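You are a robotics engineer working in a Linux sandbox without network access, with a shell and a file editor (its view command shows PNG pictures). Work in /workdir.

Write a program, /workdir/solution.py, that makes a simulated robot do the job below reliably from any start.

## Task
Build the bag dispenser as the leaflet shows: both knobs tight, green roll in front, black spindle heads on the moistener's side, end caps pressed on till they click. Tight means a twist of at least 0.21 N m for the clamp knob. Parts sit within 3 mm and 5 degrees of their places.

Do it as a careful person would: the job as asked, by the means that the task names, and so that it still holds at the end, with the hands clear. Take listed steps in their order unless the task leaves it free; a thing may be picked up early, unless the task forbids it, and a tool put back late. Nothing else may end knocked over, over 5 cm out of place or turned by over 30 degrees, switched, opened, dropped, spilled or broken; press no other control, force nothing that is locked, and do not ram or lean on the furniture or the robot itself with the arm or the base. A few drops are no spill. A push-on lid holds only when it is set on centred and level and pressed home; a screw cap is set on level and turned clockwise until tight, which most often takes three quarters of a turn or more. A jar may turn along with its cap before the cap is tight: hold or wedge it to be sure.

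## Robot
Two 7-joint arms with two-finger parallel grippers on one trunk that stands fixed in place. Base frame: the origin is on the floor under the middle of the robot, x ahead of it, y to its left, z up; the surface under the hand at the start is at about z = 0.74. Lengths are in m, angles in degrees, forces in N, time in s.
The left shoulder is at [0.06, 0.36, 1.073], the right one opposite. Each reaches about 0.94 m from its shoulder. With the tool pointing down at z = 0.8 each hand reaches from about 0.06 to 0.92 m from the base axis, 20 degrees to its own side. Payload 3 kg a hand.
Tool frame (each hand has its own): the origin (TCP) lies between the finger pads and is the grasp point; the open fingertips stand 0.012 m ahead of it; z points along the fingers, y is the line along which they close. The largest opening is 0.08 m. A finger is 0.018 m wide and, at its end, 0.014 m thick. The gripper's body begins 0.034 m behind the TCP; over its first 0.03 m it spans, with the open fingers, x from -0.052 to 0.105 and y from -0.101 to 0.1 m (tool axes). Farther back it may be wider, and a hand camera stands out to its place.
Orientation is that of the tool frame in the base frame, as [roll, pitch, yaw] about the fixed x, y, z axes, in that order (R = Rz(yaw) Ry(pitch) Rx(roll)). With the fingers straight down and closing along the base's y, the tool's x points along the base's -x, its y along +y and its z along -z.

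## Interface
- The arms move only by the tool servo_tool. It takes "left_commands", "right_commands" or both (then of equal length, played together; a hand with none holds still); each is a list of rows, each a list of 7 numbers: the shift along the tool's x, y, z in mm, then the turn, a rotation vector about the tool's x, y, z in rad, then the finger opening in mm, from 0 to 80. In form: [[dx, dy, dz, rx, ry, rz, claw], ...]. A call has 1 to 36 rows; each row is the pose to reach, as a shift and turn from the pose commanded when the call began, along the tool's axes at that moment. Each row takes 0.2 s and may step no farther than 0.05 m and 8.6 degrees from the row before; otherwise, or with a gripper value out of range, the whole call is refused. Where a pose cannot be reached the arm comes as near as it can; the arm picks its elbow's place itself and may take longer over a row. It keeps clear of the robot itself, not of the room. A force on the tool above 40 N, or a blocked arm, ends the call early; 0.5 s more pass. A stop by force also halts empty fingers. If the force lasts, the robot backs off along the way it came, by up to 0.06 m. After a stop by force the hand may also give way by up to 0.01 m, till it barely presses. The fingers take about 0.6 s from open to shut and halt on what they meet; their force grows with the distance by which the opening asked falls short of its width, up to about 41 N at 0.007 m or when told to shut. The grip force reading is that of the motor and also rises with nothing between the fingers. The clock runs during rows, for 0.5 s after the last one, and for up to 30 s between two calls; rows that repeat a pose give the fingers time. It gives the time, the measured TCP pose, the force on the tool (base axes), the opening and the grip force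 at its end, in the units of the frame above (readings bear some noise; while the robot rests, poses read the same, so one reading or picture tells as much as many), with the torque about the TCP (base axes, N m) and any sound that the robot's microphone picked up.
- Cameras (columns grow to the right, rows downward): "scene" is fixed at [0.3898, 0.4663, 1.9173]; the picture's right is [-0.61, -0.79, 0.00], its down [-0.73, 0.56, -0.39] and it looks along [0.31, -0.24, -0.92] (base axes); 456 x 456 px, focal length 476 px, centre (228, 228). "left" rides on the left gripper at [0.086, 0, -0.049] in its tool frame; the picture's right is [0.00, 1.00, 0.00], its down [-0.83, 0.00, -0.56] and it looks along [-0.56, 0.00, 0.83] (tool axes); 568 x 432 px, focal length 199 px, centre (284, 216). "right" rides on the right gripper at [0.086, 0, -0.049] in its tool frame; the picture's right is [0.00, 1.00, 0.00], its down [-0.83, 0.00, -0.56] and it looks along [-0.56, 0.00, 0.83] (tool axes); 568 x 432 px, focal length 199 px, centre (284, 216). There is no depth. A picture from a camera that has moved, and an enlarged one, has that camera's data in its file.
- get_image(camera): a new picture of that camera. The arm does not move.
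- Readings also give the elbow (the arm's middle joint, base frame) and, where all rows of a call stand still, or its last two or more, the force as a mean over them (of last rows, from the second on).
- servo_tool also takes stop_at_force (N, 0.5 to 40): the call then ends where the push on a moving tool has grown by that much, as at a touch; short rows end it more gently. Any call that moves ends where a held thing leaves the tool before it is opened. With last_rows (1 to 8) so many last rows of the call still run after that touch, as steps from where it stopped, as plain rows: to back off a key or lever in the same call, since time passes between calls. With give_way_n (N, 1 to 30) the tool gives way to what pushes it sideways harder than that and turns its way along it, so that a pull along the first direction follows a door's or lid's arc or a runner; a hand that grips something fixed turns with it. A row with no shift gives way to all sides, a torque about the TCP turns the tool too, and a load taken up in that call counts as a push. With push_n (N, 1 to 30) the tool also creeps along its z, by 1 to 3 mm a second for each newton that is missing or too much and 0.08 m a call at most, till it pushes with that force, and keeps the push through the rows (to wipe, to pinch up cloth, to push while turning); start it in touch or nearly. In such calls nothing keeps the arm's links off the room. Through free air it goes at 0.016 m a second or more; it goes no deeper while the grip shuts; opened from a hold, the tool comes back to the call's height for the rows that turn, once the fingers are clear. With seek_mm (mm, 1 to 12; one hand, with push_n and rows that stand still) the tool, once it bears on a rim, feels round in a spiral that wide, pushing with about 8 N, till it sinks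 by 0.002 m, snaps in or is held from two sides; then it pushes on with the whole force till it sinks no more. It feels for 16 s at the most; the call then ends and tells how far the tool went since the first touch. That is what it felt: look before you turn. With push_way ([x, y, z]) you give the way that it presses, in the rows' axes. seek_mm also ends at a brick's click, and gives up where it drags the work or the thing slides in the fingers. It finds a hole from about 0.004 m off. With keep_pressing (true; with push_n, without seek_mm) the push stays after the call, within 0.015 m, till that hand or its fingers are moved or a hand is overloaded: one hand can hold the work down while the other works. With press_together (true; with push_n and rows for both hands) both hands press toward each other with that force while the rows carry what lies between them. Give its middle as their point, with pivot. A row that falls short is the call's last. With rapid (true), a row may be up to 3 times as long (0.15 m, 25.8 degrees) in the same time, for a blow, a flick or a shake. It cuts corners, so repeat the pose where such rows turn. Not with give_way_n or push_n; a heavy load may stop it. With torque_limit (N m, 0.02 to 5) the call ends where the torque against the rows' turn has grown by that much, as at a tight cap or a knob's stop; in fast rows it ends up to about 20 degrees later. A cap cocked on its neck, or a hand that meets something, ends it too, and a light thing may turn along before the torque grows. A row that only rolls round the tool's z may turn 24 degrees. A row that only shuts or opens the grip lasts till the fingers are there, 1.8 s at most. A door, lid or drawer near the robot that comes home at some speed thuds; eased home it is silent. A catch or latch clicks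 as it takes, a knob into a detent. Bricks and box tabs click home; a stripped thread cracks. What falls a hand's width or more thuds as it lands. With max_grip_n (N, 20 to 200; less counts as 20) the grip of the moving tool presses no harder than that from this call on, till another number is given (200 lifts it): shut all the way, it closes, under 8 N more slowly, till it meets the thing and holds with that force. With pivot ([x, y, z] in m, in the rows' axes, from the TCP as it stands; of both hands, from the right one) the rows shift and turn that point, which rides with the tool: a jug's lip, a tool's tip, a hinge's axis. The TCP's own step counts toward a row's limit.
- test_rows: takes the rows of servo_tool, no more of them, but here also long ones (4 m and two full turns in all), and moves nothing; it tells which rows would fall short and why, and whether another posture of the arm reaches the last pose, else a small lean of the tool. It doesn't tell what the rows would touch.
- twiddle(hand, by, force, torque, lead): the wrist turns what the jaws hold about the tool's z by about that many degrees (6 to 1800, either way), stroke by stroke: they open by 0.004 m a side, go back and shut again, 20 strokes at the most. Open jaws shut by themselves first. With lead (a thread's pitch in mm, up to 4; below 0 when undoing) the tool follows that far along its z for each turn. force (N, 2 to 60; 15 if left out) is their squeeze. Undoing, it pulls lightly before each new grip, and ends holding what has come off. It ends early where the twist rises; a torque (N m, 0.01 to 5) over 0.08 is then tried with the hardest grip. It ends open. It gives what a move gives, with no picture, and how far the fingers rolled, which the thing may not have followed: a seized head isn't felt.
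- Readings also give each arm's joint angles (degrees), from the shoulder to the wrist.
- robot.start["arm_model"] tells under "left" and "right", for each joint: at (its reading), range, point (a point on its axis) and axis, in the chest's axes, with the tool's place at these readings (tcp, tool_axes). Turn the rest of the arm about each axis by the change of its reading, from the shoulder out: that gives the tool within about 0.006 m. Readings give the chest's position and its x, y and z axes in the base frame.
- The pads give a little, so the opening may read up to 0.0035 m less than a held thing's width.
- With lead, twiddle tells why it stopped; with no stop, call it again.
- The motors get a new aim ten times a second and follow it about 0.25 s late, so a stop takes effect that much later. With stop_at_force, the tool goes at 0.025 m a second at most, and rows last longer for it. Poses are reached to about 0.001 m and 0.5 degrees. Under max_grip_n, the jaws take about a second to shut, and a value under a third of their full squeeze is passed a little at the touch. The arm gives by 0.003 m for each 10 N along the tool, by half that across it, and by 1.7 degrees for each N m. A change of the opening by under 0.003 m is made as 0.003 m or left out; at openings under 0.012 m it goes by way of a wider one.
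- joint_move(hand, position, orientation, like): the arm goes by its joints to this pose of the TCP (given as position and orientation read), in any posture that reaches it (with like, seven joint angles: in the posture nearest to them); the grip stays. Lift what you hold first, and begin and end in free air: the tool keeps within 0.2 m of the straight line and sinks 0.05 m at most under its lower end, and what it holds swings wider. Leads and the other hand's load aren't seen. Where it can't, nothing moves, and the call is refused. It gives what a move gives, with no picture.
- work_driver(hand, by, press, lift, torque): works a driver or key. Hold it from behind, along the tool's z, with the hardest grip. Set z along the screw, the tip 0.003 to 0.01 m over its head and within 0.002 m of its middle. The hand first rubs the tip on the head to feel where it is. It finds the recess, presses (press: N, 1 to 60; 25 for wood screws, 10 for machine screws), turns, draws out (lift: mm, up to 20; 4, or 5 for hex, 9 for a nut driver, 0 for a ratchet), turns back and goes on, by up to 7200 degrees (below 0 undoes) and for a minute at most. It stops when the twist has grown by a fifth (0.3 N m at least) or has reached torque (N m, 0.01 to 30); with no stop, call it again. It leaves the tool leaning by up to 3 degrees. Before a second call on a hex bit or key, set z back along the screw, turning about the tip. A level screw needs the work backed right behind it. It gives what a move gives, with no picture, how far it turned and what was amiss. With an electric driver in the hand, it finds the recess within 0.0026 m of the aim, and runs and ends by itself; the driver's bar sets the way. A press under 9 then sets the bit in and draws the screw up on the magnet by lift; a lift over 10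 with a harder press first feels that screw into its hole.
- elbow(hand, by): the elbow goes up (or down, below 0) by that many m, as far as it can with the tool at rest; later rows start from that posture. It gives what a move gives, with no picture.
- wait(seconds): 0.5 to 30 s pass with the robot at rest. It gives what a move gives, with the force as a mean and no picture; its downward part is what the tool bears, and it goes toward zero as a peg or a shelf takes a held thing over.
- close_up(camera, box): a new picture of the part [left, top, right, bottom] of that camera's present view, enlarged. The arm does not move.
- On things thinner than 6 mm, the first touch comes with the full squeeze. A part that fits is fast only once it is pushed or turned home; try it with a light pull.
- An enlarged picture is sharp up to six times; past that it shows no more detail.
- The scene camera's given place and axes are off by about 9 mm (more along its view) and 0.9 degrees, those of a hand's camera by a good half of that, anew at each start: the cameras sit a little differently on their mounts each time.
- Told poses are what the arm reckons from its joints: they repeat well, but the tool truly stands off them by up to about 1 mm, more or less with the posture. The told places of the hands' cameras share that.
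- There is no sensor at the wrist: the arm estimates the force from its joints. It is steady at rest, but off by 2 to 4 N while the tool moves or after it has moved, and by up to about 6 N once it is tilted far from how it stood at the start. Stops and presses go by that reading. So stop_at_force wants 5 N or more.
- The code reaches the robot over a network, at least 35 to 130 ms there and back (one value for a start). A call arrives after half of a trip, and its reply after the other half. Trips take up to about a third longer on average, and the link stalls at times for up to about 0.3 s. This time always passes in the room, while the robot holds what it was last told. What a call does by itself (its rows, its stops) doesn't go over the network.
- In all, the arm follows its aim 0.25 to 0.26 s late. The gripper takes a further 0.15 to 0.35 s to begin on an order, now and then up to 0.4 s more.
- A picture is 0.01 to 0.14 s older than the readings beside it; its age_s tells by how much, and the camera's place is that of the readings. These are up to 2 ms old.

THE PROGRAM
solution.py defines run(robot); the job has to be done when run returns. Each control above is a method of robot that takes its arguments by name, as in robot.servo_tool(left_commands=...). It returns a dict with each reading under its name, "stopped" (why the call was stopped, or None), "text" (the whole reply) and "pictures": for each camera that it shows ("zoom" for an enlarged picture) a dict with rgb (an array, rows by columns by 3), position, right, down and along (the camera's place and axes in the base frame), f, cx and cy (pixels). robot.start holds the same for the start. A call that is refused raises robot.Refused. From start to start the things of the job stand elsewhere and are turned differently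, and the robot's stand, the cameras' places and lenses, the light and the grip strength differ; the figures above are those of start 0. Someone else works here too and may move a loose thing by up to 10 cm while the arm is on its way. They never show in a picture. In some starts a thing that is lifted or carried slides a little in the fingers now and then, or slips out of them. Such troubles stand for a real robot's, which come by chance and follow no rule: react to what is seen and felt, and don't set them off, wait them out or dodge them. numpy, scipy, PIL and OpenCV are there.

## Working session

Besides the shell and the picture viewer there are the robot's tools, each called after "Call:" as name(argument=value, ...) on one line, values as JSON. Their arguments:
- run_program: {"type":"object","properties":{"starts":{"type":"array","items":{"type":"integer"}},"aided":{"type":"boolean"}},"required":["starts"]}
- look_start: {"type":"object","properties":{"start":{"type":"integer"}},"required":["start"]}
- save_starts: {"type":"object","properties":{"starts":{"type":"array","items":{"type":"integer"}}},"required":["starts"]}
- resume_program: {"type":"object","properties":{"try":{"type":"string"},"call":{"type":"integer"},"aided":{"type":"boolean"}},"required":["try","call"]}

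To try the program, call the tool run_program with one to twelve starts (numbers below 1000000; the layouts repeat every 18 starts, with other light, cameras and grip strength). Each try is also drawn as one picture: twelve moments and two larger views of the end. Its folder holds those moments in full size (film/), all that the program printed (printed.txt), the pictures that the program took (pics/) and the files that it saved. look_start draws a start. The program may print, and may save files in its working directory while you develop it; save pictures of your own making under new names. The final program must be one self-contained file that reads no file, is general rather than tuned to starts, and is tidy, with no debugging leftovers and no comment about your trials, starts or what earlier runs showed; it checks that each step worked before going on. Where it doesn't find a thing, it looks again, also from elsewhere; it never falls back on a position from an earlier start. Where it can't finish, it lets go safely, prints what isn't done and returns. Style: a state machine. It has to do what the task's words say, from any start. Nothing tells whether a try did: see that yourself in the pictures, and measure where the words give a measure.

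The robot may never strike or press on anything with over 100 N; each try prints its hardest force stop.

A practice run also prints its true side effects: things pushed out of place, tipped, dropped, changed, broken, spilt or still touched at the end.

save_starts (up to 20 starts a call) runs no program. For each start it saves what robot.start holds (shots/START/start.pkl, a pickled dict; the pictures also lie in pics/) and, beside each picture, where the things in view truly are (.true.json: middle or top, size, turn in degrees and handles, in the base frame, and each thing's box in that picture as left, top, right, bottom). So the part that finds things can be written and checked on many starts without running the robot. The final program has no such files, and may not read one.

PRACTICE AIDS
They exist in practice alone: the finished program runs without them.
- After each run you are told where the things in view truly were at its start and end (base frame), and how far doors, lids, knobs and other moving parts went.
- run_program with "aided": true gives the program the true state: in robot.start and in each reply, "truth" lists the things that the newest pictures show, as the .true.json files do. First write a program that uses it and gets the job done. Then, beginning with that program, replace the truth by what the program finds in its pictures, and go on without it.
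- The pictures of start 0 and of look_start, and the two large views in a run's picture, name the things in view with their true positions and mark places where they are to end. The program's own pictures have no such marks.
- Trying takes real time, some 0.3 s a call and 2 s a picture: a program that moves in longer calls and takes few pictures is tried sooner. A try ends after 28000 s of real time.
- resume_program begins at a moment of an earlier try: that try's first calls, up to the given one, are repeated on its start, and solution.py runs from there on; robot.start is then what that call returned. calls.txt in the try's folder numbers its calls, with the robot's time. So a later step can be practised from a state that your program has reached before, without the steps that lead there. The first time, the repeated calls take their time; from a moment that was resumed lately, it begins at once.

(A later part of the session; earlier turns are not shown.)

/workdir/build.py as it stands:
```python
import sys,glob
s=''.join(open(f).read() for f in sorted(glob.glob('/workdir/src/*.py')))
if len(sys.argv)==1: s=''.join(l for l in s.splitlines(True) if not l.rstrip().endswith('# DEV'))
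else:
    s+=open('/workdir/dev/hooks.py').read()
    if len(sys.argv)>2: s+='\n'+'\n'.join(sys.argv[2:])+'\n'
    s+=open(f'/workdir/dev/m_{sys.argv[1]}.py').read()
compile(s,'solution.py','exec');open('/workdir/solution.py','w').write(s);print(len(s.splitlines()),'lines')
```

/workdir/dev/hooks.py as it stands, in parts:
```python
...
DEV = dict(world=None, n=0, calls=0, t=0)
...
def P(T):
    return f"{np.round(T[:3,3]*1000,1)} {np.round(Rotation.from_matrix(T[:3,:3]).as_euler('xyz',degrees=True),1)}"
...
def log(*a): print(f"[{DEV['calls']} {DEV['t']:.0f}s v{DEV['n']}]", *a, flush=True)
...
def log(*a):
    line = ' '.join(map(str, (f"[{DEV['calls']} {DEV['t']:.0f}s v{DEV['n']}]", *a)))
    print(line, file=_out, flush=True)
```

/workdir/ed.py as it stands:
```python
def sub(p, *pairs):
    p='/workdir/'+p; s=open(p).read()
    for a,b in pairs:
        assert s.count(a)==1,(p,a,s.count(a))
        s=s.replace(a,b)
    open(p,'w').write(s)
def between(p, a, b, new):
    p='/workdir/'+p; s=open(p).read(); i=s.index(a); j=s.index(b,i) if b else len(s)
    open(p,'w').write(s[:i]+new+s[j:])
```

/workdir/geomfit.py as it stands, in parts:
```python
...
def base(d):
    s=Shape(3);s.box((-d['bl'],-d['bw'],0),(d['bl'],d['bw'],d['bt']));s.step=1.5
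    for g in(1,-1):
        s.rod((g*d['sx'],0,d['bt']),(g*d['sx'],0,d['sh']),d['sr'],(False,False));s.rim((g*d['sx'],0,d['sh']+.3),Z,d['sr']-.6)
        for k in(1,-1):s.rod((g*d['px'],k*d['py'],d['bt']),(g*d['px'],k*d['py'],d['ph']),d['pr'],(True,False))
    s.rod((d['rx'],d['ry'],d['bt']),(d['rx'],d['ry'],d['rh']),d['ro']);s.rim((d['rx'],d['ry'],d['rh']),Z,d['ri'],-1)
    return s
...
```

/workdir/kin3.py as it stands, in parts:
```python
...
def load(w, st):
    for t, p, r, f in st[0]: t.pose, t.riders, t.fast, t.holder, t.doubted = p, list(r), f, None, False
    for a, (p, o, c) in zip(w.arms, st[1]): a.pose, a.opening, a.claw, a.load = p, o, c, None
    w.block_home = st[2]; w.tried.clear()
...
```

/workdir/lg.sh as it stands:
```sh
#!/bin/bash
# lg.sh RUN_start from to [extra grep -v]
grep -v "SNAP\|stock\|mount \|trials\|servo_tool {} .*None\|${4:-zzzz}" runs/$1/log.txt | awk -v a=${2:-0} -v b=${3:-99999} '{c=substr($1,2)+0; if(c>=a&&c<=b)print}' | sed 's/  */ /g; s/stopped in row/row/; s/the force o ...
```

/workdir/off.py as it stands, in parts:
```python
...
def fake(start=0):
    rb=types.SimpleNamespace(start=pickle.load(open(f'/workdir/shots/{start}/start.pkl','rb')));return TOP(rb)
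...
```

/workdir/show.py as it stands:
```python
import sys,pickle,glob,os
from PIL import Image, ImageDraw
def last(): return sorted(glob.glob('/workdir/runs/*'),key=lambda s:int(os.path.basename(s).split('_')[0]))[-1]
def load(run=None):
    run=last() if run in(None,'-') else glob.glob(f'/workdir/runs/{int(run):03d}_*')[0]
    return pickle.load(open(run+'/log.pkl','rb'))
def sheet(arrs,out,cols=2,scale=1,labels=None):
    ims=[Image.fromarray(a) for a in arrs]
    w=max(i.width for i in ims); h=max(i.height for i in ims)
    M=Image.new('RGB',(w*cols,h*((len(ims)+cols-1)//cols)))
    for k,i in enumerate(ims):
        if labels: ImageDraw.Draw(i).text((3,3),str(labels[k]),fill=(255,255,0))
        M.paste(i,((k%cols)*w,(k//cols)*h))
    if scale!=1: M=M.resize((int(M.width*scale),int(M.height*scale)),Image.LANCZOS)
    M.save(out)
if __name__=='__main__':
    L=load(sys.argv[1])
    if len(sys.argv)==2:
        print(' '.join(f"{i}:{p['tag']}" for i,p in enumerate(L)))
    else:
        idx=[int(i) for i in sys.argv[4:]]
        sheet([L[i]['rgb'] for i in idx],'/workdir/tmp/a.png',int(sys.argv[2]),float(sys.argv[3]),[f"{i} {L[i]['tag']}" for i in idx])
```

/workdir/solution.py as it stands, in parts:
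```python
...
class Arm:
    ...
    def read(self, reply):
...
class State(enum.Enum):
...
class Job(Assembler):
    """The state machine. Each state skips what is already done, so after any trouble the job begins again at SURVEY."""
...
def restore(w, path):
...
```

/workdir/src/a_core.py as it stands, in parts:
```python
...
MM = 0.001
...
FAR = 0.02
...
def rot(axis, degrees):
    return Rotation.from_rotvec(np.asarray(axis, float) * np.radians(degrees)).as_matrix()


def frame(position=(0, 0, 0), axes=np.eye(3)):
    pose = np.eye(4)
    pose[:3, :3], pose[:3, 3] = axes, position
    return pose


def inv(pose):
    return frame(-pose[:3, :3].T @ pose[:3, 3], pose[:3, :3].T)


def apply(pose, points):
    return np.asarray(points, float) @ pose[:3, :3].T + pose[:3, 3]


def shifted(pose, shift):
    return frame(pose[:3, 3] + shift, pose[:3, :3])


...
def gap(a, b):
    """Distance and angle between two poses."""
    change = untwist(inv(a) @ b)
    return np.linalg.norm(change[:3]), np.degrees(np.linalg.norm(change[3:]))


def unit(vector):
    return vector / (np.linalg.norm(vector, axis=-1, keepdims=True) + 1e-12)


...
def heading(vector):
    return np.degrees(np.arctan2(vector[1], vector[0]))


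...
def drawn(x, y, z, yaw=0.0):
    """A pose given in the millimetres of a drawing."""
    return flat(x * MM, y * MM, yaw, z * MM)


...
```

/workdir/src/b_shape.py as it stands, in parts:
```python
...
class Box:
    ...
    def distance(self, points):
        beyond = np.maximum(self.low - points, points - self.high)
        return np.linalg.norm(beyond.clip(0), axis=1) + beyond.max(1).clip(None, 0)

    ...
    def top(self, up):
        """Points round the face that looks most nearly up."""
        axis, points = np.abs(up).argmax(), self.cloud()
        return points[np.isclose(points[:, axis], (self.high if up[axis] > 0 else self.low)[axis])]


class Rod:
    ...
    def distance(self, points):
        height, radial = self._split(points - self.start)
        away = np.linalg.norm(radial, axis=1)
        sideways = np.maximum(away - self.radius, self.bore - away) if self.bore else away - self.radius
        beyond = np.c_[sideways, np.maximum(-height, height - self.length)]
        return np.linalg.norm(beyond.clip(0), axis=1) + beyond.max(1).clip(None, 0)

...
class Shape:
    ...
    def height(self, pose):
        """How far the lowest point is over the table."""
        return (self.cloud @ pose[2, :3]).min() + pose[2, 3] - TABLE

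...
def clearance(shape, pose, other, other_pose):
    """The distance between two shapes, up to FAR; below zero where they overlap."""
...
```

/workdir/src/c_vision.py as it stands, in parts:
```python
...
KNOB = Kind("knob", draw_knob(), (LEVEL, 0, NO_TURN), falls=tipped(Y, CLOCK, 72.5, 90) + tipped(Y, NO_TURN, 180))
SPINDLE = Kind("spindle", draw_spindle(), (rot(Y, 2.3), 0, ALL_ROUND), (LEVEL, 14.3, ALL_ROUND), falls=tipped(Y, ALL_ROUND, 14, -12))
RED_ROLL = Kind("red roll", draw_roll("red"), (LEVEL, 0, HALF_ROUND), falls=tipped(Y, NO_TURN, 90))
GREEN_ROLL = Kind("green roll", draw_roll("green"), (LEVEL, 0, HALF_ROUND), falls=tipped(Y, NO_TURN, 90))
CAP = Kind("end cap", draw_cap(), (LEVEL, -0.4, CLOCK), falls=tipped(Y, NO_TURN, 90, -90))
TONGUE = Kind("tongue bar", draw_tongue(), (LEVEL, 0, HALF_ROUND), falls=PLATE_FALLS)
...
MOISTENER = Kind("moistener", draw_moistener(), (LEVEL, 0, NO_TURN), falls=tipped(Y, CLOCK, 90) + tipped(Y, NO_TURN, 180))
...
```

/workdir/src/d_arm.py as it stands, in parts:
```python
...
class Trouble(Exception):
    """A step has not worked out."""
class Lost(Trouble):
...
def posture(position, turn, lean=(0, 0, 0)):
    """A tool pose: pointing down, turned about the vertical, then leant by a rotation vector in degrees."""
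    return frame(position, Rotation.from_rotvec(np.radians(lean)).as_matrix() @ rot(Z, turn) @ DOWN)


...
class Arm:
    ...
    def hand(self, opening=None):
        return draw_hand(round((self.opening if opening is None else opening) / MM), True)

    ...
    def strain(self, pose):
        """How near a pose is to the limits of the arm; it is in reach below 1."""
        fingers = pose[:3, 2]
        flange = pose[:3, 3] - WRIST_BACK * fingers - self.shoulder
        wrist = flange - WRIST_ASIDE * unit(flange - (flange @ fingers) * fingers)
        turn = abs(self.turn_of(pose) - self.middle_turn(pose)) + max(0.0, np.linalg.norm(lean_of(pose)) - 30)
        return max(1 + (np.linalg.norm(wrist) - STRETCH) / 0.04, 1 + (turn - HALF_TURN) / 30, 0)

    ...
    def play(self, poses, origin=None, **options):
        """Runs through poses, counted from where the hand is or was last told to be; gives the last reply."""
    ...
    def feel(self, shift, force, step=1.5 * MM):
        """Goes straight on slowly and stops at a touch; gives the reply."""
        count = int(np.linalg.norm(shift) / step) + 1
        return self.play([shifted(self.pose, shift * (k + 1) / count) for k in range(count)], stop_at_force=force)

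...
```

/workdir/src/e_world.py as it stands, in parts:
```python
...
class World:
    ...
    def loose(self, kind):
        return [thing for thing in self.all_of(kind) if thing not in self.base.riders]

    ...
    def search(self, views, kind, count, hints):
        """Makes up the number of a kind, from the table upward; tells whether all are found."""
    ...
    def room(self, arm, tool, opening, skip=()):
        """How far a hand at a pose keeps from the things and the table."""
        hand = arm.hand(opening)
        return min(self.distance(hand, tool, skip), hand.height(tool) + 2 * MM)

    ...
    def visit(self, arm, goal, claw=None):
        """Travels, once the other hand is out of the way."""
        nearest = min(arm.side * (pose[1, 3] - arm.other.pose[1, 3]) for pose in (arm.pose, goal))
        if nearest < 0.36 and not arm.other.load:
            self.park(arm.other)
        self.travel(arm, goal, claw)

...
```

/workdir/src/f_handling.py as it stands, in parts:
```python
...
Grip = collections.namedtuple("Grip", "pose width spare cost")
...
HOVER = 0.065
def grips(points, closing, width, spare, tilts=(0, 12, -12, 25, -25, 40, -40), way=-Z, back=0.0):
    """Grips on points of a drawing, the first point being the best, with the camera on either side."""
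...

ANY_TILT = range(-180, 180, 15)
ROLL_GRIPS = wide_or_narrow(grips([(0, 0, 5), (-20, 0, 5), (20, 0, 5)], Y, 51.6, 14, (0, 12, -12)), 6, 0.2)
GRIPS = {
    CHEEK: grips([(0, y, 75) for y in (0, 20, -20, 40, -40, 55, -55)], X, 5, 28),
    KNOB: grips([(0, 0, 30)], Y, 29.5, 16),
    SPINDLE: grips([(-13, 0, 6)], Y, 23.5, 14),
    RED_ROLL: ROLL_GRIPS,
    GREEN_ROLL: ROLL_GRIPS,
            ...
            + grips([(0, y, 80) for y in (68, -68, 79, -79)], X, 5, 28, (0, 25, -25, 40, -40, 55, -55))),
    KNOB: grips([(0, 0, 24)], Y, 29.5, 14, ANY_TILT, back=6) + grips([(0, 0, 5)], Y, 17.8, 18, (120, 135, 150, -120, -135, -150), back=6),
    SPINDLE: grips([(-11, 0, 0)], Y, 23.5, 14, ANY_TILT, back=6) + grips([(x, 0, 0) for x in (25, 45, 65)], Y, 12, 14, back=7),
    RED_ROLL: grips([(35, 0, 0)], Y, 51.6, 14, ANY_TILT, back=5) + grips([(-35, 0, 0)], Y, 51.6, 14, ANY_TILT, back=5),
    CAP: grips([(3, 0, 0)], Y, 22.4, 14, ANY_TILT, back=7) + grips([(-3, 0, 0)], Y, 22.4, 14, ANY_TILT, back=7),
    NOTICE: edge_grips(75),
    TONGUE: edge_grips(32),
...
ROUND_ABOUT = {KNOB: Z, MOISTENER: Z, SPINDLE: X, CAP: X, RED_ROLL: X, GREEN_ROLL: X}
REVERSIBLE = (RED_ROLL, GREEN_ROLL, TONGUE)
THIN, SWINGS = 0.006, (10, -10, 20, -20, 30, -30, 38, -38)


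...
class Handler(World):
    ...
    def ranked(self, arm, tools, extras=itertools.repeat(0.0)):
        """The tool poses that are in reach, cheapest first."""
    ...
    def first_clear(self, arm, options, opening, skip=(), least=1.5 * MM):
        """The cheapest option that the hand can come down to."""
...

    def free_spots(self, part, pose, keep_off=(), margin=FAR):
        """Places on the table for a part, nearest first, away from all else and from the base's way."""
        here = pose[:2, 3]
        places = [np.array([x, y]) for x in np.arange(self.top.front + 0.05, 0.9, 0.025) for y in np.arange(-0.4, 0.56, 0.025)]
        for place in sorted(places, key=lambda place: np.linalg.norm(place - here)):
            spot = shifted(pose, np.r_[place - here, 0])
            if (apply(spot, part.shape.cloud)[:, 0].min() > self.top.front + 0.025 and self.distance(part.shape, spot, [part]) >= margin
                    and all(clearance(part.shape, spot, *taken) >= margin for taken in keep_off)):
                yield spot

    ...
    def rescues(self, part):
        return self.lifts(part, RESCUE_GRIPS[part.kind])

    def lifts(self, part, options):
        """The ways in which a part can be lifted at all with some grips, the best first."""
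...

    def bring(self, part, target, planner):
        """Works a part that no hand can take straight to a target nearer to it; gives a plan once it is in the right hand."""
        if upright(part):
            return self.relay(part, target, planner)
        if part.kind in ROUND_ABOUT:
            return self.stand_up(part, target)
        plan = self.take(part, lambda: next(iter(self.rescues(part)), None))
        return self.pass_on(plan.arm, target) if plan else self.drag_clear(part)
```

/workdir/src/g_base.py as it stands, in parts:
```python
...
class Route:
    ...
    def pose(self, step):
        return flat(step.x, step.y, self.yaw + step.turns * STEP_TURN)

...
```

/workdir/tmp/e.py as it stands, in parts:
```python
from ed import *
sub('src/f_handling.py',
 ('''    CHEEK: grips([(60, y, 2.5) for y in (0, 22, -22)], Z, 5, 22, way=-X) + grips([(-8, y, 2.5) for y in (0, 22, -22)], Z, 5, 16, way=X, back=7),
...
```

```bash
cd /workdir; PYTHONPATH=.:$PYTHONPATH python3 - <<'EOF'
from ed import sub
sub('src/f_handling.py',
('''ANY_TILT = range(-180, 180, 15)
''','''def deep_or_slight(options):
    """Adds the same grips with the fingertips alone, barely opened, for a part that is hemmed in."""
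    return options + [Grip(grip.pose @ drawn(0, 0, -2), grip.width, 8 * MM, grip.cost + 1) for grip in options]


ANY_TILT = range(-180, 180, 15)
'''),
('''    KNOB: grips([(0, 0, 24)], Y, 29.5, 14, ANY_TILT, back=6) + grips([(0, 0, 5)], Y, 17.8, 18, (120, 135, 150, -120, -135, -150), back=6),
''','''    KNOB: (deep_or_slight(grips([(0, 0, 24)], Y, 29.5, 14, ANY_TILT, back=6))
           + grips([(0, 0, 5)], Y, 17.8, 18, (120, 135, 150, -120, -135, -150), back=6)),
'''),
('''    CAP: grips([(3, 0, 0)], Y, 22.4, 14, ANY_TILT, back=7) + grips([(-3, 0, 0)], Y, 22.4, 14, ANY_TILT, back=7),
''','''    CAP: deep_or_slight(grips([(3, 0, 0)], Y, 22.4, 14, ANY_TILT, back=7) + grips([(-3, 0, 0)], Y, 22.4, 14, ANY_TILT, back=7)
                        + grips([(0, 0, 0)], X, 20, 14, (0,), back=7)),
'''))
EOF
cat dev/m_res.py; grep -n "" runs/077_start183/calls.txt | sed -n '928,934p;1010,1020p'; grep -a "^\[92[0-9]\|^\[100[0-9]" runs/077_start183/log.txt | cut -c1-120 | grep -v "trials\|stock" | head -30
```

```text
# resume the state machine from a snapshot: build.py res "SNAP='070_start170/s/867.pkl'" "FROM='INSPECT'"
def run(robot):
    w = Job(robot); restore(w, '/workdir/runs/' + SNAP)
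    for a in w.arms: a.read(robot.start)
    if globals().get('FROM'):
        first = [getattr(State, FROM)]; survey = w.on_survey
        w.on_survey = lambda: first.pop() if first else survey()
    w.run()
928:928 2278.9 s servo_tool
929:929 2279.0 s get_image
930:930 2279.2 s close_up
931:931 2281.4 s servo_tool
932:932 2282.6 s servo_tool
933:933 2284.3 s servo_tool
934:934 2286.2 s servo_tool
1010:1010 2474.5 s close_up
1011:1011 2479.2 s servo_tool
1012:1012 2479.3 s close_up
1013:1013 2484.5 s servo_tool
1014:1014 2484.6 s close_up
1015:1015 2515.9 s servo_tool
1016:1016 2517.7 s servo_tool
1017:1017 2521.8 s servo_tool
1018:1018 2524.7 s servo_tool
1019:1019 2524.8 s get_image
1020:1020 2530.1 s servo_tool
[921 2275s v264]    sight base 0.78 [0.05 0.08 0.06] [ 0.08 -0.3   0.12] end cap 0.39 [ 0.51 -0.47  0.62] [ 0.   -0.03  
[921 2275s v264]    left end cap [ 0.74 -0.32  0.36]
[925 2279s v266]    sight base 0.71 [ 0.1   0.18 -0.08] [-0.04 -0.08 -0.12]
[926 2281s v266]    missed [  0.1   -0.04 -11.04] [-0.04 -0.12  0.16] chest axes: [[1.0, 0.0001, 0.0007], [-0.0001, 1.0,
[927 2283s v266] TROUBLE CAPS something is in the left hand's way
[927 2283s v266] SNAP RECOVER
[927 2283s v266] STATE RECOVER
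[1009 2484s v291]    examine end cap 0.78 [732.6 196.1 758.9] [0.1 0.8 2.7]
[1009 2484s v291]     mount left [-4.74 -1.72 -4.56] [-0.37  0.52 -0.13]
[1009 2484s v291]     mount right [ 3.52 -2.57  3.83] [ 0.28  0.2  -0.59]
[1009 2484s v291] SNAP BASE
[1009 2484s v291] STATE BASE
[1009 2484s v291] SNAP CHEEKS
[1009 2484s v291] STATE CHEEKS
[1009 2484s v291] SNAP KNOBS
[1009 2484s v291] STATE KNOBS
[1009 2484s v291] SNAP ROLLS
[1009 2484s v291] STATE ROLLS
[1009 2484s v291] SNAP CAPS
[1009 2484s v291] STATE CAPS
[1009 2484s v291] TROUBLE CAPS there is no place to which a hand can bring the end cap
[1009 2484s v291] SNAP RECOVER
[1009 2484s v291] STATE RECOVER
```

```bash
cd /workdir; cat > dev/m_res2.py <<'EOF'
def run(robot):
    w = Job(robot); restore(w, '/workdir/runs/077_start183/s/' + ('927.pkl' if robot.start['time_s'] < 2400 else '1009.pkl'))
    for a in w.arms: a.read(robot.start)
    first = [State.CAPS]; survey = w.on_survey
    w.on_survey = lambda: first.pop() if first else survey()
    w.on_plates = lambda: State.END
    w.centre_roll = lambda *a: None
    w.run()
EOF
python3 build.py res2 && python3 -c "import ast;ast.parse(open('solution.py').read())"; python3 - <<'EOF'
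import pickle
st=pickle.load(open('/workdir/runs/077_start183/s/927.pkl','rb'))
print([(n,h,r) for n,f,p,h,r in st['things']], st['extra']['fast'])
EOF
```

```text
2576 lines
[('leaflet', None, []), ('base', None, [2, 3, 4, 5, 6, 7, 16, 15, 14]), ('cheek', None, []), ('cheek', None, []), ('knob', None, []), ('knob', None, []), ('spindle', None, []), ('red roll', None, []), ('plate block', None, [9, 10]), ('notice plate', None, []), ('tongue bar', None, []), ('moistener', None, []), ('end cap', None, []), ('spindle rest', None, []), ('end cap', None, []), ('green roll', None, []), ('spindle', None, [])] [4, 5]
```

Call:
resume_program(try="077_start183", call=924)

```text
start 183: the program ran to its end; ended at 2908 s after 182 calls; force stops 1, the hardest at 41 N; side effects: none; picture: runs/078_start183/film.png
truly, at the start (base frame, m): dispenser base middle [0.769, 0.058, 0.754], turned 55.0 degrees; dispenser cheek middle [0.864, -0.235, 0.782], turned 66.0 degrees; dispenser cheek middle [0.958, 0.385, 0.782], turned -8.0 degrees; green produce roll middle [0.615, 0.345, 0.765], turned -174.0 degrees; roll spindle middle [0.645, -0.312, 0.766], turned 153.0 degrees; red produce roll middle [0.737, 0.341, 0.765], turned 178.0 degrees; roll spindle middle [0.697, -0.341, 0.766], turned 153.0 degrees; tongue bar middle [0.806, 0.438, 0.771], turned -90.0 degrees; notice plate middle [0.862, 0.438, 0.785], turned -90.0 degrees; finger moistener middle [0.862, -0.381, 0.756], turned -99.0 degrees; clamp knob middle [0.656, -0.175, 0.755], turned -83.0 degrees; clamp knob middle [0.594, -0.178, 0.755], turned -100.0 degrees; end cap middle [0.678, 0.405, 0.751], turned -165.0 degrees; end cap middle [0.634, 0.453, 0.751], turned -171.0 degrees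; spindle rest middle [0.677, -0.316, 0.754], turned -120.0 degrees
truly, at the end (base frame, m): dispenser base middle [0.667, 0.073, 0.754], turned -92.0 degrees; dispenser cheek middle [0.664, -0.018, 0.79], turned -93.0 degrees; dispenser cheek middle [0.67, 0.164, 0.79], turned 87.0 degrees; green produce roll middle [0.631, 0.074, 0.792], turned 178.0 degrees; roll spindle middle [0.703, 0.069, 0.795], turned -179.0 degrees; red produce roll middle [0.703, 0.07, 0.792], turned -2.0 degrees; roll spindle middle [0.631, 0.072, 0.795], turned 178.0 degrees; tongue bar middle [0.806, 0.438, 0.771], turned -90.0 degrees; notice plate middle [0.862, 0.438, 0.785], turned -90.0 degrees; finger moistener middle [0.862, -0.381, 0.756], turned -99.0 degrees; clamp knob middle [0.663, -0.042, 0.768], turned -88.0 degrees; clamp knob middle [0.671, 0.188, 0.768], turned -115.0 degrees; end cap middle [0.726, 0.158, 0.759], turned 94.0 degrees; end cap middle [0.634, 0.453, 0.751], turned -171.0 degrees; bread bag roll middle [0.674, -0.687, 0.762], turned 0.0 degrees; spindle rest middle [0.677, -0.316, 0.754], turned -120.0 degrees
While trying to press the end caps on: the end cap is not where it was thought to be.
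While trying to press the end caps on: there is no place to which a hand can bring the end cap.
While trying to press the end caps on: there is no place to which a hand can bring the end cap.
While trying to press the end caps on: there is no place to which a hand can bring the end cap.
While trying to press the end caps on: there is no place to which a hand can bring the end cap.
While trying to press the end caps on: there is no place to which a hand can bring the end cap.
While trying to press the end caps on: there is no place to which a hand can bring the end cap.
While trying to press the end caps on: there is no place to which a hand can bring the end cap.
While trying to press the end caps on: there is no place to which a hand can bring the end cap.
Not done: press the end caps on; set the notice plate and the tongue bar in their notches; put the moistener in its ring; check the finished dispenser.
```

Call:
resume_program(try="077_start183", call=1013)

```text
start 183: the program ran to its end; ended at 2700 s after 134 calls; force stops 1, the hardest at 41 N; side effects: none; picture: runs/079_start183/film.png
truly, at the start (base frame, m): dispenser base middle [0.769, 0.058, 0.754], turned 55.0 degrees; dispenser cheek middle [0.864, -0.235, 0.782], turned 66.0 degrees; dispenser cheek middle [0.958, 0.385, 0.782], turned -8.0 degrees; green produce roll middle [0.615, 0.345, 0.765], turned -174.0 degrees; roll spindle middle [0.645, -0.312, 0.766], turned 153.0 degrees; red produce roll middle [0.737, 0.341, 0.765], turned 178.0 degrees; roll spindle middle [0.697, -0.341, 0.766], turned 153.0 degrees; tongue bar middle [0.806, 0.438, 0.771], turned -90.0 degrees; notice plate middle [0.862, 0.438, 0.785], turned -90.0 degrees; finger moistener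 middle [0.862, -0.381, 0.756], turned -99.0 degrees; clamp knob middle [0.656, -0.175, 0.755], turned -83.0 degrees; clamp knob middle [0.594, -0.178, 0.755], turned -100.0 degrees; end cap middle [0.678, 0.405, 0.751], turned -165.0 degrees; end cap middle [0.634, 0.453, 0.751], turned -171.0 degrees; spindle rest middle [0.677, -0.316, 0.754], turned -120.0 degrees
truly, at the end (base frame, m): dispenser base middle [0.667, 0.073, 0.754], turned -92.0 degrees; dispenser cheek middle [0.664, -0.017, 0.79], turned -93.0 degrees; dispenser cheek middle [0.67, 0.164, 0.79], turned 87.0 degrees; green produce roll middle [0.631, 0.074, 0.792], turned 178.0 degrees; roll spindle middle [0.703, 0.068, 0.795], turned 178.0 degrees; red produce roll middle [0.702, 0.069, 0.792], turned 177.0 degrees; roll spindle middle [0.631, 0.072, 0.795], turned 178.0 degrees; tongue bar middle [0.806, 0.438, 0.771], turned -90.0 degrees; notice plate middle [0.862, 0.438, 0.785], turned -90.0 degrees; finger moistener middle [0.862, -0.381, 0.756], turned -99.0 degrees; clamp knob middle [0.663, -0.042, 0.768], turned -88.0 degrees; clamp knob middle [0.671, 0.188, 0.768], turned -115.0 degrees; end cap middle [0.705, 0.147, 0.795], turned 178.0 degrees; end cap middle [0.633, 0.151, 0.795], turned -1.0 degrees; spindle rest middle [0.677, -0.316, 0.754], turned -120.0 degrees; plate block middle [0.834, 0.438, 0.75], turned -90.0 degrees
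```

```bash
cd /workdir; W=190 ./lg.sh 078_start183 0 1000 "squeeze" | head -24; echo; W=170 ./lg.sh 079_start183 0 99999 "STATE\|sight" | head -50; python3 off.py 78.183 4 0.7 raw 0 1 2 3 >/dev/null
```

```text
[927 0s v0] STATE SURVEY
[927 0s v0] STATE CAPS
[931 2278s v2] sight base 0.75 [0.07 -0.03 -0.11] [-0.05 -0.09 -0.02]
[933 2283s v2] left servo_tool {'stop_at_force': 6} [706.5 166.9 798.3] [-179.9 0. 88.1] F [1.2 0.1 0.9] M [-0.05 0.1 0.13] w 0.0 32.7 | None {}
[945 2298s v2] left servo_tool {} [706.5 160.3 798.8] [-179.6 -1.1 88.9] F [0.9 -0.2 1.3] M [-0.08 0.1 0.08] w 5.8 3.6 | row 2 (left hand): the force on the tool passed its limit at 41 N (th
[951 2304s v4] sight base 0.82 [-0.09 -0.41 -0.09] [-0.03 -0.23 -0.07] end cap 0.00 [-0.55 -0.56 -1.38] [0. -0.02 0.01]
[951 2304s v4] TROUBLE CAPS the end cap is not where it was thought to be
[951 2304s v4] STATE RECOVER
[957 2322s v4] STATE SURVEY
[980 2383s v15] examine end cap 0.74 [726.4 157.8 759. ] [0.1 0.8 3.3]
[980 2383s v15] STATE BASE
[980 2383s v15] STATE CHEEKS
[980 2383s v15] STATE KNOBS
[980 2383s v15] STATE ROLLS
[980 2383s v15] STATE CAPS
[980 2383s v15] TROUBLE CAPS there is no place to which a hand can bring the end cap
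[980 2383s v15] STATE RECOVER
[983 2420s v15] STATE SURVEY
[1000 2456s v23] STATE BASE
[1000 2456s v23] STATE CHEEKS
[1000 2456s v23] STATE KNOBS
[1000 2456s v23] STATE ROLLS
[1000 2456s v23] STATE CAPS
[1000 2456s v23] TROUBLE CAPS there is no place to which a hand can bring the end cap

[1009 0s v0] take end cap left [732.7 196.1 765.9] [-179.2 0. 92.7] [800.2 150.1 758.3] [180. -15. -1.9]
[1011 2503s v1] measure left end cap 0.61 [-0.09 -0.38 -0. ] [0. -0. -0.]
[1012 2507s v1] left servo_tool {'stop_at_force': 15} [732.7 195.2 765.3] [-179. 0.1 92.5] F [0.6 -0.7 3.7] M [0.01 0.23 0.1 ] w 33.8 0.1 | None {}
[1018 2514s v2] measure left end cap held 0.82 [0.55 1.99 0.97] [0.88 -0.02 -0.05]
[1020 2519s v3] measure left end cap held 0.82 [0.06 0.25 0.33] [0.14 -0.08 -0.02]
[1025 2526s v3] left servo_tool {'stop_at_force': 7} [798.4 148.9 758.3] [-179.7 -14.3 -2.2] F [-2.8 0.9 5.9] M [0.13 0.13 0.08] w 19.4 42.4 | None {}
[1028 2529s v4] measure left end cap 0.84 [1.33 2.32 0. ] [0. 0. -0.64]
[1028 2529s v4] take end cap left [804.4 150.6 756.5] [180. 25. 87.5] [706.2 149.9 799.9] [180. 25.2 88.1]
[1030 2534s v5] measure left end cap 0.85 [-0.29 -0.62 0. ] [0. 0. -0.2]
[1031 2538s v5] left servo_tool {'stop_at_force': 15} [803.9 150.6 756.2] [179.9 25.2 87.1] F [0.1 -0.2 0.9] M [0.06 0. 0.07] w 38.5 0.1 | None {}
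[1037 2545s v6] measure left end cap held 0.92 [-0.24 -0.24 -0.3 ] [-0.01 0.76 0.09]
[1044 2562s v8] right servo_tool {'stop_at_force': 6} [700.2 -23.6 798.2] [-179.9 0.2 -92.2] F [2. -1.6 1.7] M [0.13 0.21 0.07] w 0.0 32.6 | row 6 (right hand): touch
[1057 2575s v12] left servo_tool {'stop_at_force': 8} [706. 158.2 800.9] [179.9 24.2 88.1] F [-1.7 0. 1. ] M [0.1 -0.04 0.13] w 21.8 41.6 | row 10 (left hand): touch
[1057 2575s v12] cap [-9.1 0.34 0.55]
[1071 2590s v16] left servo_tool {'stop_at_force': 12} [705.2 151.1 800.3] [179.4 23.5 87.9] F [1. 0.9 1.1] M [0.01 0.09 -0.03] w 21.8 41.6 | None {}
[1071 2590s v16] cap [-2.19 0.03 0.15]
[1075 2593s v18] left end cap [0.65 -0.33 0.9 ]
[1081 2603s v20] left servo_tool {'stop_at_force': 6} [705.7 166.9 798. ] [-179.9 0.3 87.7] F [-0.4 0. 1.8] M [0.08 0.08 0.13] w 0.0 32.7 | None {}
[1082 2604s v20] squeeze 8 [0.3 3.6 1.8] [1. -7.1 3.9] [-95.01 35.81 58.54] [96.12 38.76 58.05]
[1083 2605s v20] squeeze 14 [-0.1 8.3 1.4] [0.3 -11.4 2.1] [-94.42 36.23 58.64] [96.62 38.78 58.35]
[1084 2607s v20] squeeze 19 [-1.9 14.7 2. ] [-1.3 -15.6 0.4] [-93.94 36.75 59.04] [96.98 39.7 58.85]
[1085 2608s v20] squeeze 23 [0.4 18.5 1.2] [-3. -19.8 1.5] [-93.72 36.16 58.94] [97.08 39.7 58.95]
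[1086 2609s v20] squeeze 26 [0.9 22. 0.4] [-4.5 -24.1 2.3] [-93.6 35.76 59.24] [97.08 39.8 58.95]
[1087 2610s v20] squeeze 29 [-1.7 26. 2.6] [-1.5 -25.7 0.3] [-93.32 36.27 59.14] [96.58 39.68 59.35]
[1093 2616s v22] cap True -0.24207194856805392
[1093 2616s v22] take end cap left [633.9 449.8 756.5] [180. 0. -81.7] [633.3 153. 799.7] [180. 0.1 87.9]
[1097 2630s v23] measure left end cap 0.83 [0.61 -0.31 0. ] [0. 0. 179.14]
[1097 2630s v23] take end cap left [633.5 454.4 756.5] [180. 0. 97.4] [633.3 153. 799.7] [180. 0.1 87.9]
[1100 2638s v24] measure left end cap 0.85 [-0.8 -0.26 0. ] [0. 0. -0.71]
[1101 2642s v24] left servo_tool {'stop_at_force': 15} [633.5 455.8 756.3] [179.8 -0.1 96.5] F [-0.3 -0.2 1.9] M [0.04 0.02 0.07] w 38.0 0.1 | None {}
[1107 2649s v25] measure left end cap held 0.74 [-0.31 -0.45 -0.08] [-0.01 -0.43 0.01]
[1114 2667s v27] right servo_tool {'stop_at_force': 6} [629.2 -19.7 798.2] [179.9 0.2 -92.4] F [4. -1.1 1.7] M [0.21 0.43 0.14] w 0.0 32.3 | row 6 (right hand): touch
[1124 2677s v31] left servo_tool {'stop_at_force': 8} [633.6 154.4 800.5] [180. -0.2 87.6] F [-2. 3.8 3.8] M [-0.05 0.2 0.08] w 21.6 41.7 | None {}
[1124 2677s v31] cap [-2.55 0.12 0.72]
[1128 2681s v33] left end cap [-0.5 -0.35 1.96]
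[1134 2690s v35] left servo_tool {'stop_at_force': 6} [634.6 170.8 798. ] [179.9 0.2 88.1] F [0. 3.4 1.9] M [-0.18 0.04 0.15] w 0.0 32.8 | None {}
[1135 2692s v35] squeeze 8 [-0.7 6.6 2.1] [-0.3 -6.6 3. ] [-96.63 -35.48 57.97] [94.82 -33.5 57.91]
[1136 2693s v35] squeeze 14 [0.2 10.8 1.1] [0.4 -11.6 2.3] [-96.62 -35.58 58.37] [94.72 -33.41 58.01]
[1137 2694s v35] squeeze 19 [0.4 15.4 2.4] [-1.1 -14.7 2.9] [-95.93 -35.36 58.76] [94.3 -33.02 58.51]
[1143 2700s v37] cap True -1.9061108395931474
```

View /workdir/tmp/a.png

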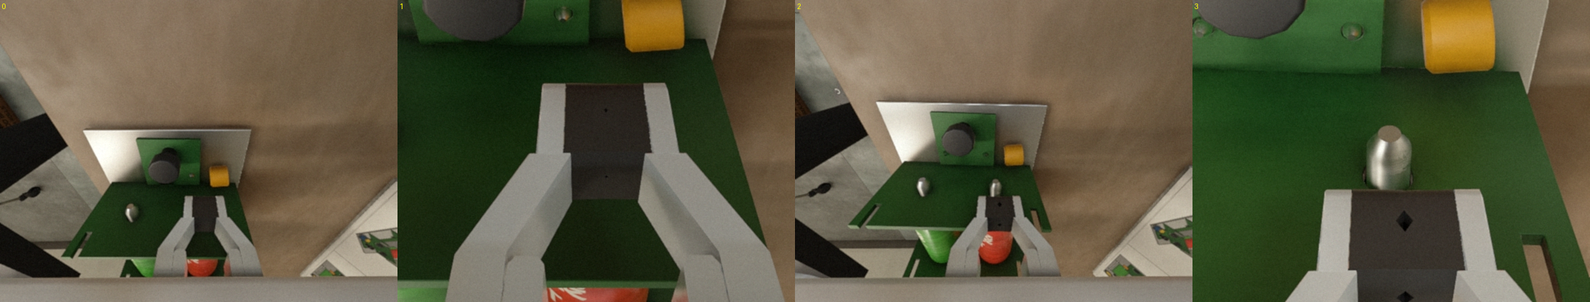

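```bash
cd /workdir; grep -a -n -B2 -A6 "\]    cap \[" runs/066_start153/log.txt | grep -av "trials\|stock" | sed 's/  */ /g' | cut -c1-200 | head -24; cat > cs2.py <<'EOF'
import glob,re,sys
rows=[]
for d in sorted(glob.glob('runs/0*')):
    try: L=open(d+'/log.txt',errors='ignore').read().splitlines()
    except: continue
    if int(d[5:8])<44 or int(d[5:8])>66: continue
    for i,l in enumerate(L):
        if re.search(r'\]\s+cap \[',l):
            prev=[x for x in L[max(0,i-4):i] if 'servo_tool' in x]
            nxt=[x for x in L[i+1:i+8] if 'sight' in x and 'end cap' in x]
            f=lambda s:[float(v) for v in s.split()]
            off=f(re.search(r'cap \[(.*?)\]',l).group(1))
            if not prev or not nxt or off[0]<-4.5: continue
            F=f(re.search(r' F \[(.*?)\]',prev[-1]).group(1))
            touch='row' in prev[-1].split('|')[-1]
            rows.append((off[0],d[5:],touch,F[1],float(re.search(r'end cap ([0-9.]+)',nxt[0]).group(1))))
print(len(rows),'touch',sum(r[2] for r in rows))
for r in sorted(rows)[:14]: print(r)
print('bad',[r for r in rows if r[4]<.7])
print('high force',sorted(rows,key=lambda r:-r[3])[:8])
EOF
python3 cs2.py
```

```text
241-[584 1288s v157] sight base 0.75 [ 0. 0.37 -0.41] [-0.03 -0.03 0.27] end cap 0.87 [ 0.05 -0.01 -0.02] [-0. -0.06 -0.05]
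242-[589 1296s v157] left servo_tool {'stop_at_force': 8} [691.8 181.9 800.4] [-179.9 -0.1 91.1] F [-2.9 2.9 2.5] M [ 0.04 -0.4 0.11] w 21.5 49.2 | None {'stops so far': '1, the hardest at 40 N'}
243:[589 1296s v157] cap [-0.09 0.11 0.45]
244-[593 1299s v159] sight base 0.81 [-0.21 -0.19 -0.66] [-0.09 0.01 -0.08] end cap 0.84 [0.73 0.19 1.41] [ 0. 0.13 -0.74]
245-[593 1299s v159] left end cap [0.86 0.21 1.64]
246-[597 1303s v161] sight base 0.85 [ 0.14 0.06 -0.5 ] [-0.04 -0. -0.06]
247-[599 1306s v161] left servo_tool {'stop_at_force': 6} [691.3 198.2 797.6] [-179.6 0.3 91.1] F [-1.6 3. 1. ] M [-0.17 -0.11 0.16] w 0.0 37.7 | None {'stops so far': '1, the hardest at 40 N'}
248-[600 1308s v161] squeeze 8 [-1.9 5.7 1. ] [-1. -5.5 -0.2] [-95.48 35.33 58.24] [95.71 32.77 58.12]
249-[601 1309s v161] squeeze 14 [-2.2 10.8 -0.5] [ -1.9 -11.4 0.9] [-95.57 35.64 58.54] [95.51 32.68 58.12]
--
266-[634 1361s v171] sight base 0.67 [-0.08 0.4 0.13] [-0.06 -0.04 0.1 ] end cap 0.81 [ 0.05 -0.01 -0.01] [-0. -0.03 -0.01]
267-[639 1369s v171] left servo_tool {'stop_at_force': 8} [619.6 181.8 800.5] [-179.8 0.4 91. ] F [-1.1 5.5 -0.5] M [ 0.03 -0.1 0.01] w 21.5 48.5 | None {'stops so far': '1, the hardest at 40 N'}
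268:[639 1369s v171] cap [-1. 0.08 -0.28]
269-[643 1372s v173] sight base 0.83 [ 0.84 0.22 -0.67] [-0.09 -0.04 0.03] end cap 0.00 [-0.09 0.12 -0.27] [-0. -0.01 -0. ]
270-[643 1372s v173] TROUBLE CAPS the end cap is not where it was thought to be
271-[643 1372s v173] SNAP RECOVER
272-[643 1372s v173] STATE RECOVER
273-[649 1390s v173] SNAP SURVEY
274-[649 1390s v173] STATE SURVEY
95 touch 18
(-3.92, '061_start130', True, -0.2, 0.84)
(-2.91, '062_start135', True, 4.5, 0.85)
(-2.7, '045_start90', True, 0.4, 0.83)
(-2.7, '061_start126', True, 3.2, 0.84)
(-2.65, '048_start100', True, 1.4, 0.84)
(-2.59, '053_start112', True, -0.8, 0.88)
(-2.41, '053_start112', True, -0.4, 0.89)
(-2.38, '065_start144', True, 1.2, 0.86)
(-2.37, '053_start115', True, 1.7, 0.84)
(-2.18, '063_start136', True, 3.4, 0.84)
(-2.02, '053_start111', True, 0.5, 0.86)
(-1.94, '053_start108', False, 7.3, 0.88)
(-1.86, '045_start92', True, 0.6, 0.85)
(-1.82, '045_start91', True, 3.2, 0.87)
bad [(-1.0, '066_start153', False, 5.5, 0.0)]
high force [(-0.75, '059_start118', False, 7.6, 0.85), (-1.79, '063_start140', False, 7.5, 0.84), (-0.9, '065_start143', False, 7.5, 0.84), (-1.94, '053_start108', False, 7.3, 0.88), (-0.99, '060_start123', False, 7.0, 0.84), (-1.04, '062_start134', False, 7.0, 0.84), (-0.89, '060_start124', False, 6.8, 0.83), (-0.64, '065_start146', False, 6.6, 0.87)]
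```

```bash
cd /workdir; grep -n "^FAR\|FAR =\|, FAR" src/a_core.py src/b_shape.py | head -3; grep -n "class Lost" -A7 src/*.py; grep -n "def posture" -A5 src/*.py; PYTHONPATH=.:$PYTHONPATH python3 - <<'EOF'
from ed import sub
sub('src/f_handling.py',
('''    def bring(self, part, target, planner):
        """Works a part that no hand can take straight to a target nearer to it; gives a plan once it is in the right hand."""
''','''    def pusher(self, part, way):
        """A hand, and a pose for its shut fingers behind a part, from which they can push it along a way."""
        ahead, steps = unit(way), np.linspace(way / 6, way, 6)
        if min(self.distance(part.shape, shifted(part.pose, step + 2 * MM * Z), [part]) for step in steps) < 1 * MM:
            return None
        rear = ((apply(part.pose, part.shape.cloud) - part.middle) @ ahead).min()
        leans = [np.zeros(3)] + [lean * rot(Z, angle) @ ahead for lean in (20, 32, 44) for angle in (0, 90, 180, 270)]
        tools = [posture(part.middle + (rear - behind) * ahead + 4 * MM * Z, heading(ahead) + turn, lean) @ drawn(0, 0, -12)
                 for behind, turn, lean in itertools.product((0.013, 0.02), (0, 90, 180, 270), leans)]
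        for arm in self.arms:
            options = ((cost, tool) for cost, tool in self.ranked(arm, tools) if arm.strain(shifted(tool, way)) < 1
                       and all(self.room(arm, shifted(tool, step), 0.0, [part]) > 1.5 * MM for step in steps))
            _, tool = self.first_clear(arm, options, 0.0)
            if tool is not None:
                return arm, tool
        return None

    def push_clear(self, part):
        """Pushes a part that is too hemmed in to be gripped out into the open. It may roll or tip, so it has to be found anew."""
        for length, angle in itertools.product((0.04, 0.06, 0.09, 0.13), range(0, 360, 15)):
            way = length * rot(Z, angle) @ self.base.pose[:3, 0]
            spot = shifted(part.pose, way - part.shape.height(part.pose) * Z)
            found = self.is_free(part, spot, FAR / 2) and self.pusher(part, way)
            if found:
                arm, tool = found
                log('push', part.kind.name, arm.name, P(tool), way)  # DEV
                self.visit(arm, tool @ drawn(0, 0, -HOVER / MM), 0)
                if not arm.play(arm.between(arm.pose, tool, 0.005), stop_at_force=15)["stopped"]:
                    arm.feel(way + 5 * MM * unit(way), 15, 3 * MM)
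                    part.pose = spot
                raise Lost(part)
        raise Trouble(f"the {part.kind.name} lies where no hand can get it")

    def bring(self, part, target, planner):
        """Works a part that no hand can take straight to a target nearer to it; gives a plan once it is in the right hand."""
        if part.kind in PUSHABLE and not self.lifts(part, GRIPS[part.kind]) and not self.rescues(part):
            return self.push_clear(part)
'''),
('''REVERSIBLE = (RED_ROLL, GREEN_ROLL, TONGUE)
''','''REVERSIBLE = (RED_ROLL, GREEN_ROLL, TONGUE)
PUSHABLE = (KNOB, SPINDLE, CAP, MOISTENER)
'''),
('''    def free_spots(self, part, pose, keep_off=(), margin=FAR):
''','''    def is_free(self, part, spot, margin):
        return apply(spot, part.shape.cloud)[:, 0].min() > self.top.front + 0.025 and self.distance(part.shape, spot, [part]) >= margin

    def free_spots(self, part, pose, keep_off=(), margin=FAR):
'''),
('''            if (apply(spot, part.shape.cloud)[:, 0].min() > self.top.front + 0.025 and self.distance(part.shape, spot, [part]) >= margin
                    and all(clearance(part.shape, spot, *taken) >= margin for taken in keep_off)):
''','''            if self.is_free(part, spot, margin) and all(clearance(part.shape, spot, *taken) >= margin for taken in keep_off):
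'''))
EOF
cat > h5.py <<'EOF'
from off import *
import off, time, warnings
warnings.simplefilter('ignore')
w=fake(183%18); restore(w,'runs/078_start183/s/980.pkl')
c=min(w.loose(CAP),key=lambda c:gap(c.pose,w.base.pose)[0]); orig=c.pose
rng=np.random.default_rng(1)
want={(-130,33),(-98,-28),(-96,-44),(-95,-62),(-90,-22),(-90,45),(-89,21),(-88,26),(-88,84),(-86,-59),(-85,-46),(-85,-16),(-80,62),(-79,8),(-78,55),(-97,-58),(-92,49)}
poses=[orig];n=0
while n<80:
    x,y=rng.uniform(-170,-75),rng.uniform(-100,100); stand=rng.random()<.35
    R=rot(Y,rng.choice([90,-90])) if stand else rot(Z,rng.uniform(0,360))
    z=(13 if abs(y)<34 and x>-133 else 8 if abs(y)<87 and x>-141 else 0)+(10 if stand else 11.5)
    c.pose=w.base.pose@frame(np.array([x,y,z+.5])*MM,R)
    if w.distance(c.shape,shifted(c.pose,1.5*MM*Z),[c])<0.3*MM: continue
    n+=1
    if (round(x),round(y)) in want: poses.append(c.pose)
for p in poses:
    c.pose=p;t=time.time();res=None
    for length, angle in itertools.product((0.04, 0.06, 0.09, 0.13), range(0, 360, 15)):
        way = length * rot(Z, angle) @ w.base.pose[:3, 0]
        spot = shifted(c.pose, way - c.shape.height(c.pose) * Z)
        f = w.is_free(c, spot, FAR / 2) and w.pusher(c, way)
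        if f: res=length,angle,f[0].name,P(inv(w.base.pose)@f[1]);break
    print(P(inv(w.base.pose)@p),res,round(time.time()-t),flush=True)
EOF
timeout 550 python3 h5.py
```

```text
src/a_core.py:23:FAR = 0.02
src/d_arm.py:16:class Lost(Trouble):
src/d_arm.py-17-    def __init__(self, part):
src/d_arm.py-18-        super().__init__(f"the {part.kind.name} is not where it was thought to be")
src/d_arm.py-19-        part.doubted = True
src/d_arm.py-20-
src/d_arm.py-21-
src/d_arm.py-22-def posture(position, turn, lean=(0, 0, 0)):
src/d_arm.py-23-    """A tool pose: pointing down, turned about the vertical, then leant by a rotation vector in degrees."""
src/d_arm.py:22:def posture(position, turn, lean=(0, 0, 0)):
src/d_arm.py-23-    """A tool pose: pointing down, turned about the vertical, then leant by a rotation vector in degrees."""
src/d_arm.py-24-    return frame(position, Rotation.from_rotvec(np.radians(lean)).as_matrix() @ rot(Z, turn) @ DOWN)
src/d_arm.py-25-
src/d_arm.py-26-
src/d_arm.py-27-def lean_of(pose):
[-87.9  56.1  19.5] [ 0.3  0.7 95.2] None 6
[-95.2 -61.7  20. ] [ 0.   0.  68.9] None 2
[-97.  -57.7  20. ] [ 0.   0.  22.6] None 2
[-87.6  26.4  25. ] [  0.   0. 123.] None 3
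[-130.   33.   25.] [   0.     0.  -148.9] (0.04, 195, 'left', '[-102.7   40.3   40. ] [ 179.9   19.8 -164.9]') 2
[-90.2  45.3  20. ] [  0.    0.  161.4] None 5
[-77.7  54.9  20. ] [  0.    0.  -86.7] None 5
[-90.1 -22.   25. ] [   0.     0.  -134.9] None 1
[-98. -28.  25.] [  0.    0.  137.2] None 2
[-89.3  21.1  25. ] [   0.     0.  -133.1] None 2
[-78.5   8.   25. ] [   0.     0.  -169.5] None 1
[-91.7  49.2  18.5] [ 0. 90.  0.] None 6
[-96.  -44.4  20. ] [   0.     0.  -174.5] None 2
[-80.2  62.5  20. ] [ 0.   0.  71.1] None 6
[-85.3 -16.1  23.5] [ 0. 90.  0.] None 1
[-86.1 -58.5  20. ] [  0.   0. -80.] None 2
[-85.  -45.6  20. ] [  0.    0.  140.5] None 1
[-88.1  84.3  20. ] [   0.     0.  -147.7] (0.04, 45, 'left', '[-113.9   64.3   35.2] [179.8 -19.8 -44.9]') 0
```

```bash
cd /workdir; cat > h6.py <<'EOF'
from off import *
import warnings
warnings.simplefilter('ignore')
w=fake(183%18); restore(w,'runs/078_start183/s/980.pkl')
c=min(w.loose(CAP),key=lambda c:gap(c.pose,w.base.pose)[0]); B=w.base.pose; arm=w.left
print([(t.kind.name,P(inv(B)@t.pose)) for t in w.things if gap(t.pose,B)[0]<.4 and t not in w.base.riders])
for angle in (90,105,120):
    way=.06*rot(Z,angle)@B[:3,0]; ahead=unit(way); steps=np.linspace(way/6,way,6)
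    print(angle,'part path',min(w.distance(c.shape, shifted(c.pose, s + 2 * MM * Z), [c]) for s in steps)/MM)
    rear=((apply(c.pose, c.shape.cloud) - c.middle) @ ahead).min(); out=[]
    for behind,turn,lean,la,up in itertools.product((.013,.02),(0,90,180,270),(20,32,44),(0,135,180,225,270),(4,8)):
        tool=posture(c.middle+(rear-behind)*ahead+up*MM*Z,heading(ahead)+turn,lean*rot(Z,la)@ahead)@drawn(0,0,-12)
        if not w.ranked(arm,[tool]): continue
        hand=arm.hand(0.0)
        r=min(((clearance(hand,tool@drawn(0,0,-b),t.shape,t.pose)/MM,t.kind.name,b) for t in w.things if gap(t.pose,B)[0]<.2 for b in (0,15,35)))
        out.append((round(min(r[0],hand.height(tool)/MM+2),1),r[1:],behind,turn,lean,la,up))
    for o in sorted(out,reverse=True)[:4]: print('  ',o)
EOF
timeout 550 python3 h6.py | sed 's/np.float64//g'
```

```text
[('leaflet', '[148.8 326.    1.7] [ 0.3 30.  95.1]'), ('base', '[0. 0. 0.] [0. 0. 0.]'), ('tongue bar', '[-370.3  126.3    9.6] [0.  0.2 2. ]'), ('end cap', '[-378.8  -46.3   13.1] [  -0.1   -0.2 -166.7]'), ('spindle rest', '[388.7  22.8  -1.5] [  0.1  -0.2 152.3]'), ('end cap', '[-87.9  56.1  19.5] [ 0.3  0.7 95.2]')]
90 part path 1.6878410405522237
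   ((3.5), ('spindle', 0), 0.02, 90, 20, 135, 8)
   ((3.4), ('end cap', 0), 0.02, 90, 32, 135, 8)
   ((1.9), ('knob', 0), 0.02, 90, 20, 135, 4)
   ((1.9), ('end cap', 0), 0.02, 90, 32, 135, 4)
105 part path 1.6981326626442084
   ((2.3), ('end cap', 0), 0.02, 270, 44, 135, 8)
   ((-1.1), ('end cap', 0), 0.02, 270, 44, 135, 4)
   ((-1.1), ('cheek', 0), 0.02, 270, 32, 180, 8)
   ((-1.4), ('cheek', 0), 0.013, 270, 32, 180, 8)
120 part path 1.7073747532946604
   ((-2.3), ('end cap', 0), 0.013, 270, 44, 135, 8)
   ((-2.5), ('cheek', 0), 0.02, 270, 44, 135, 8)
   ((-2.5), ('cheek', 0), 0.02, 270, 44, 135, 4)
   ((-2.6), ('cheek', 0), 0.02, 270, 32, 135, 8)
```

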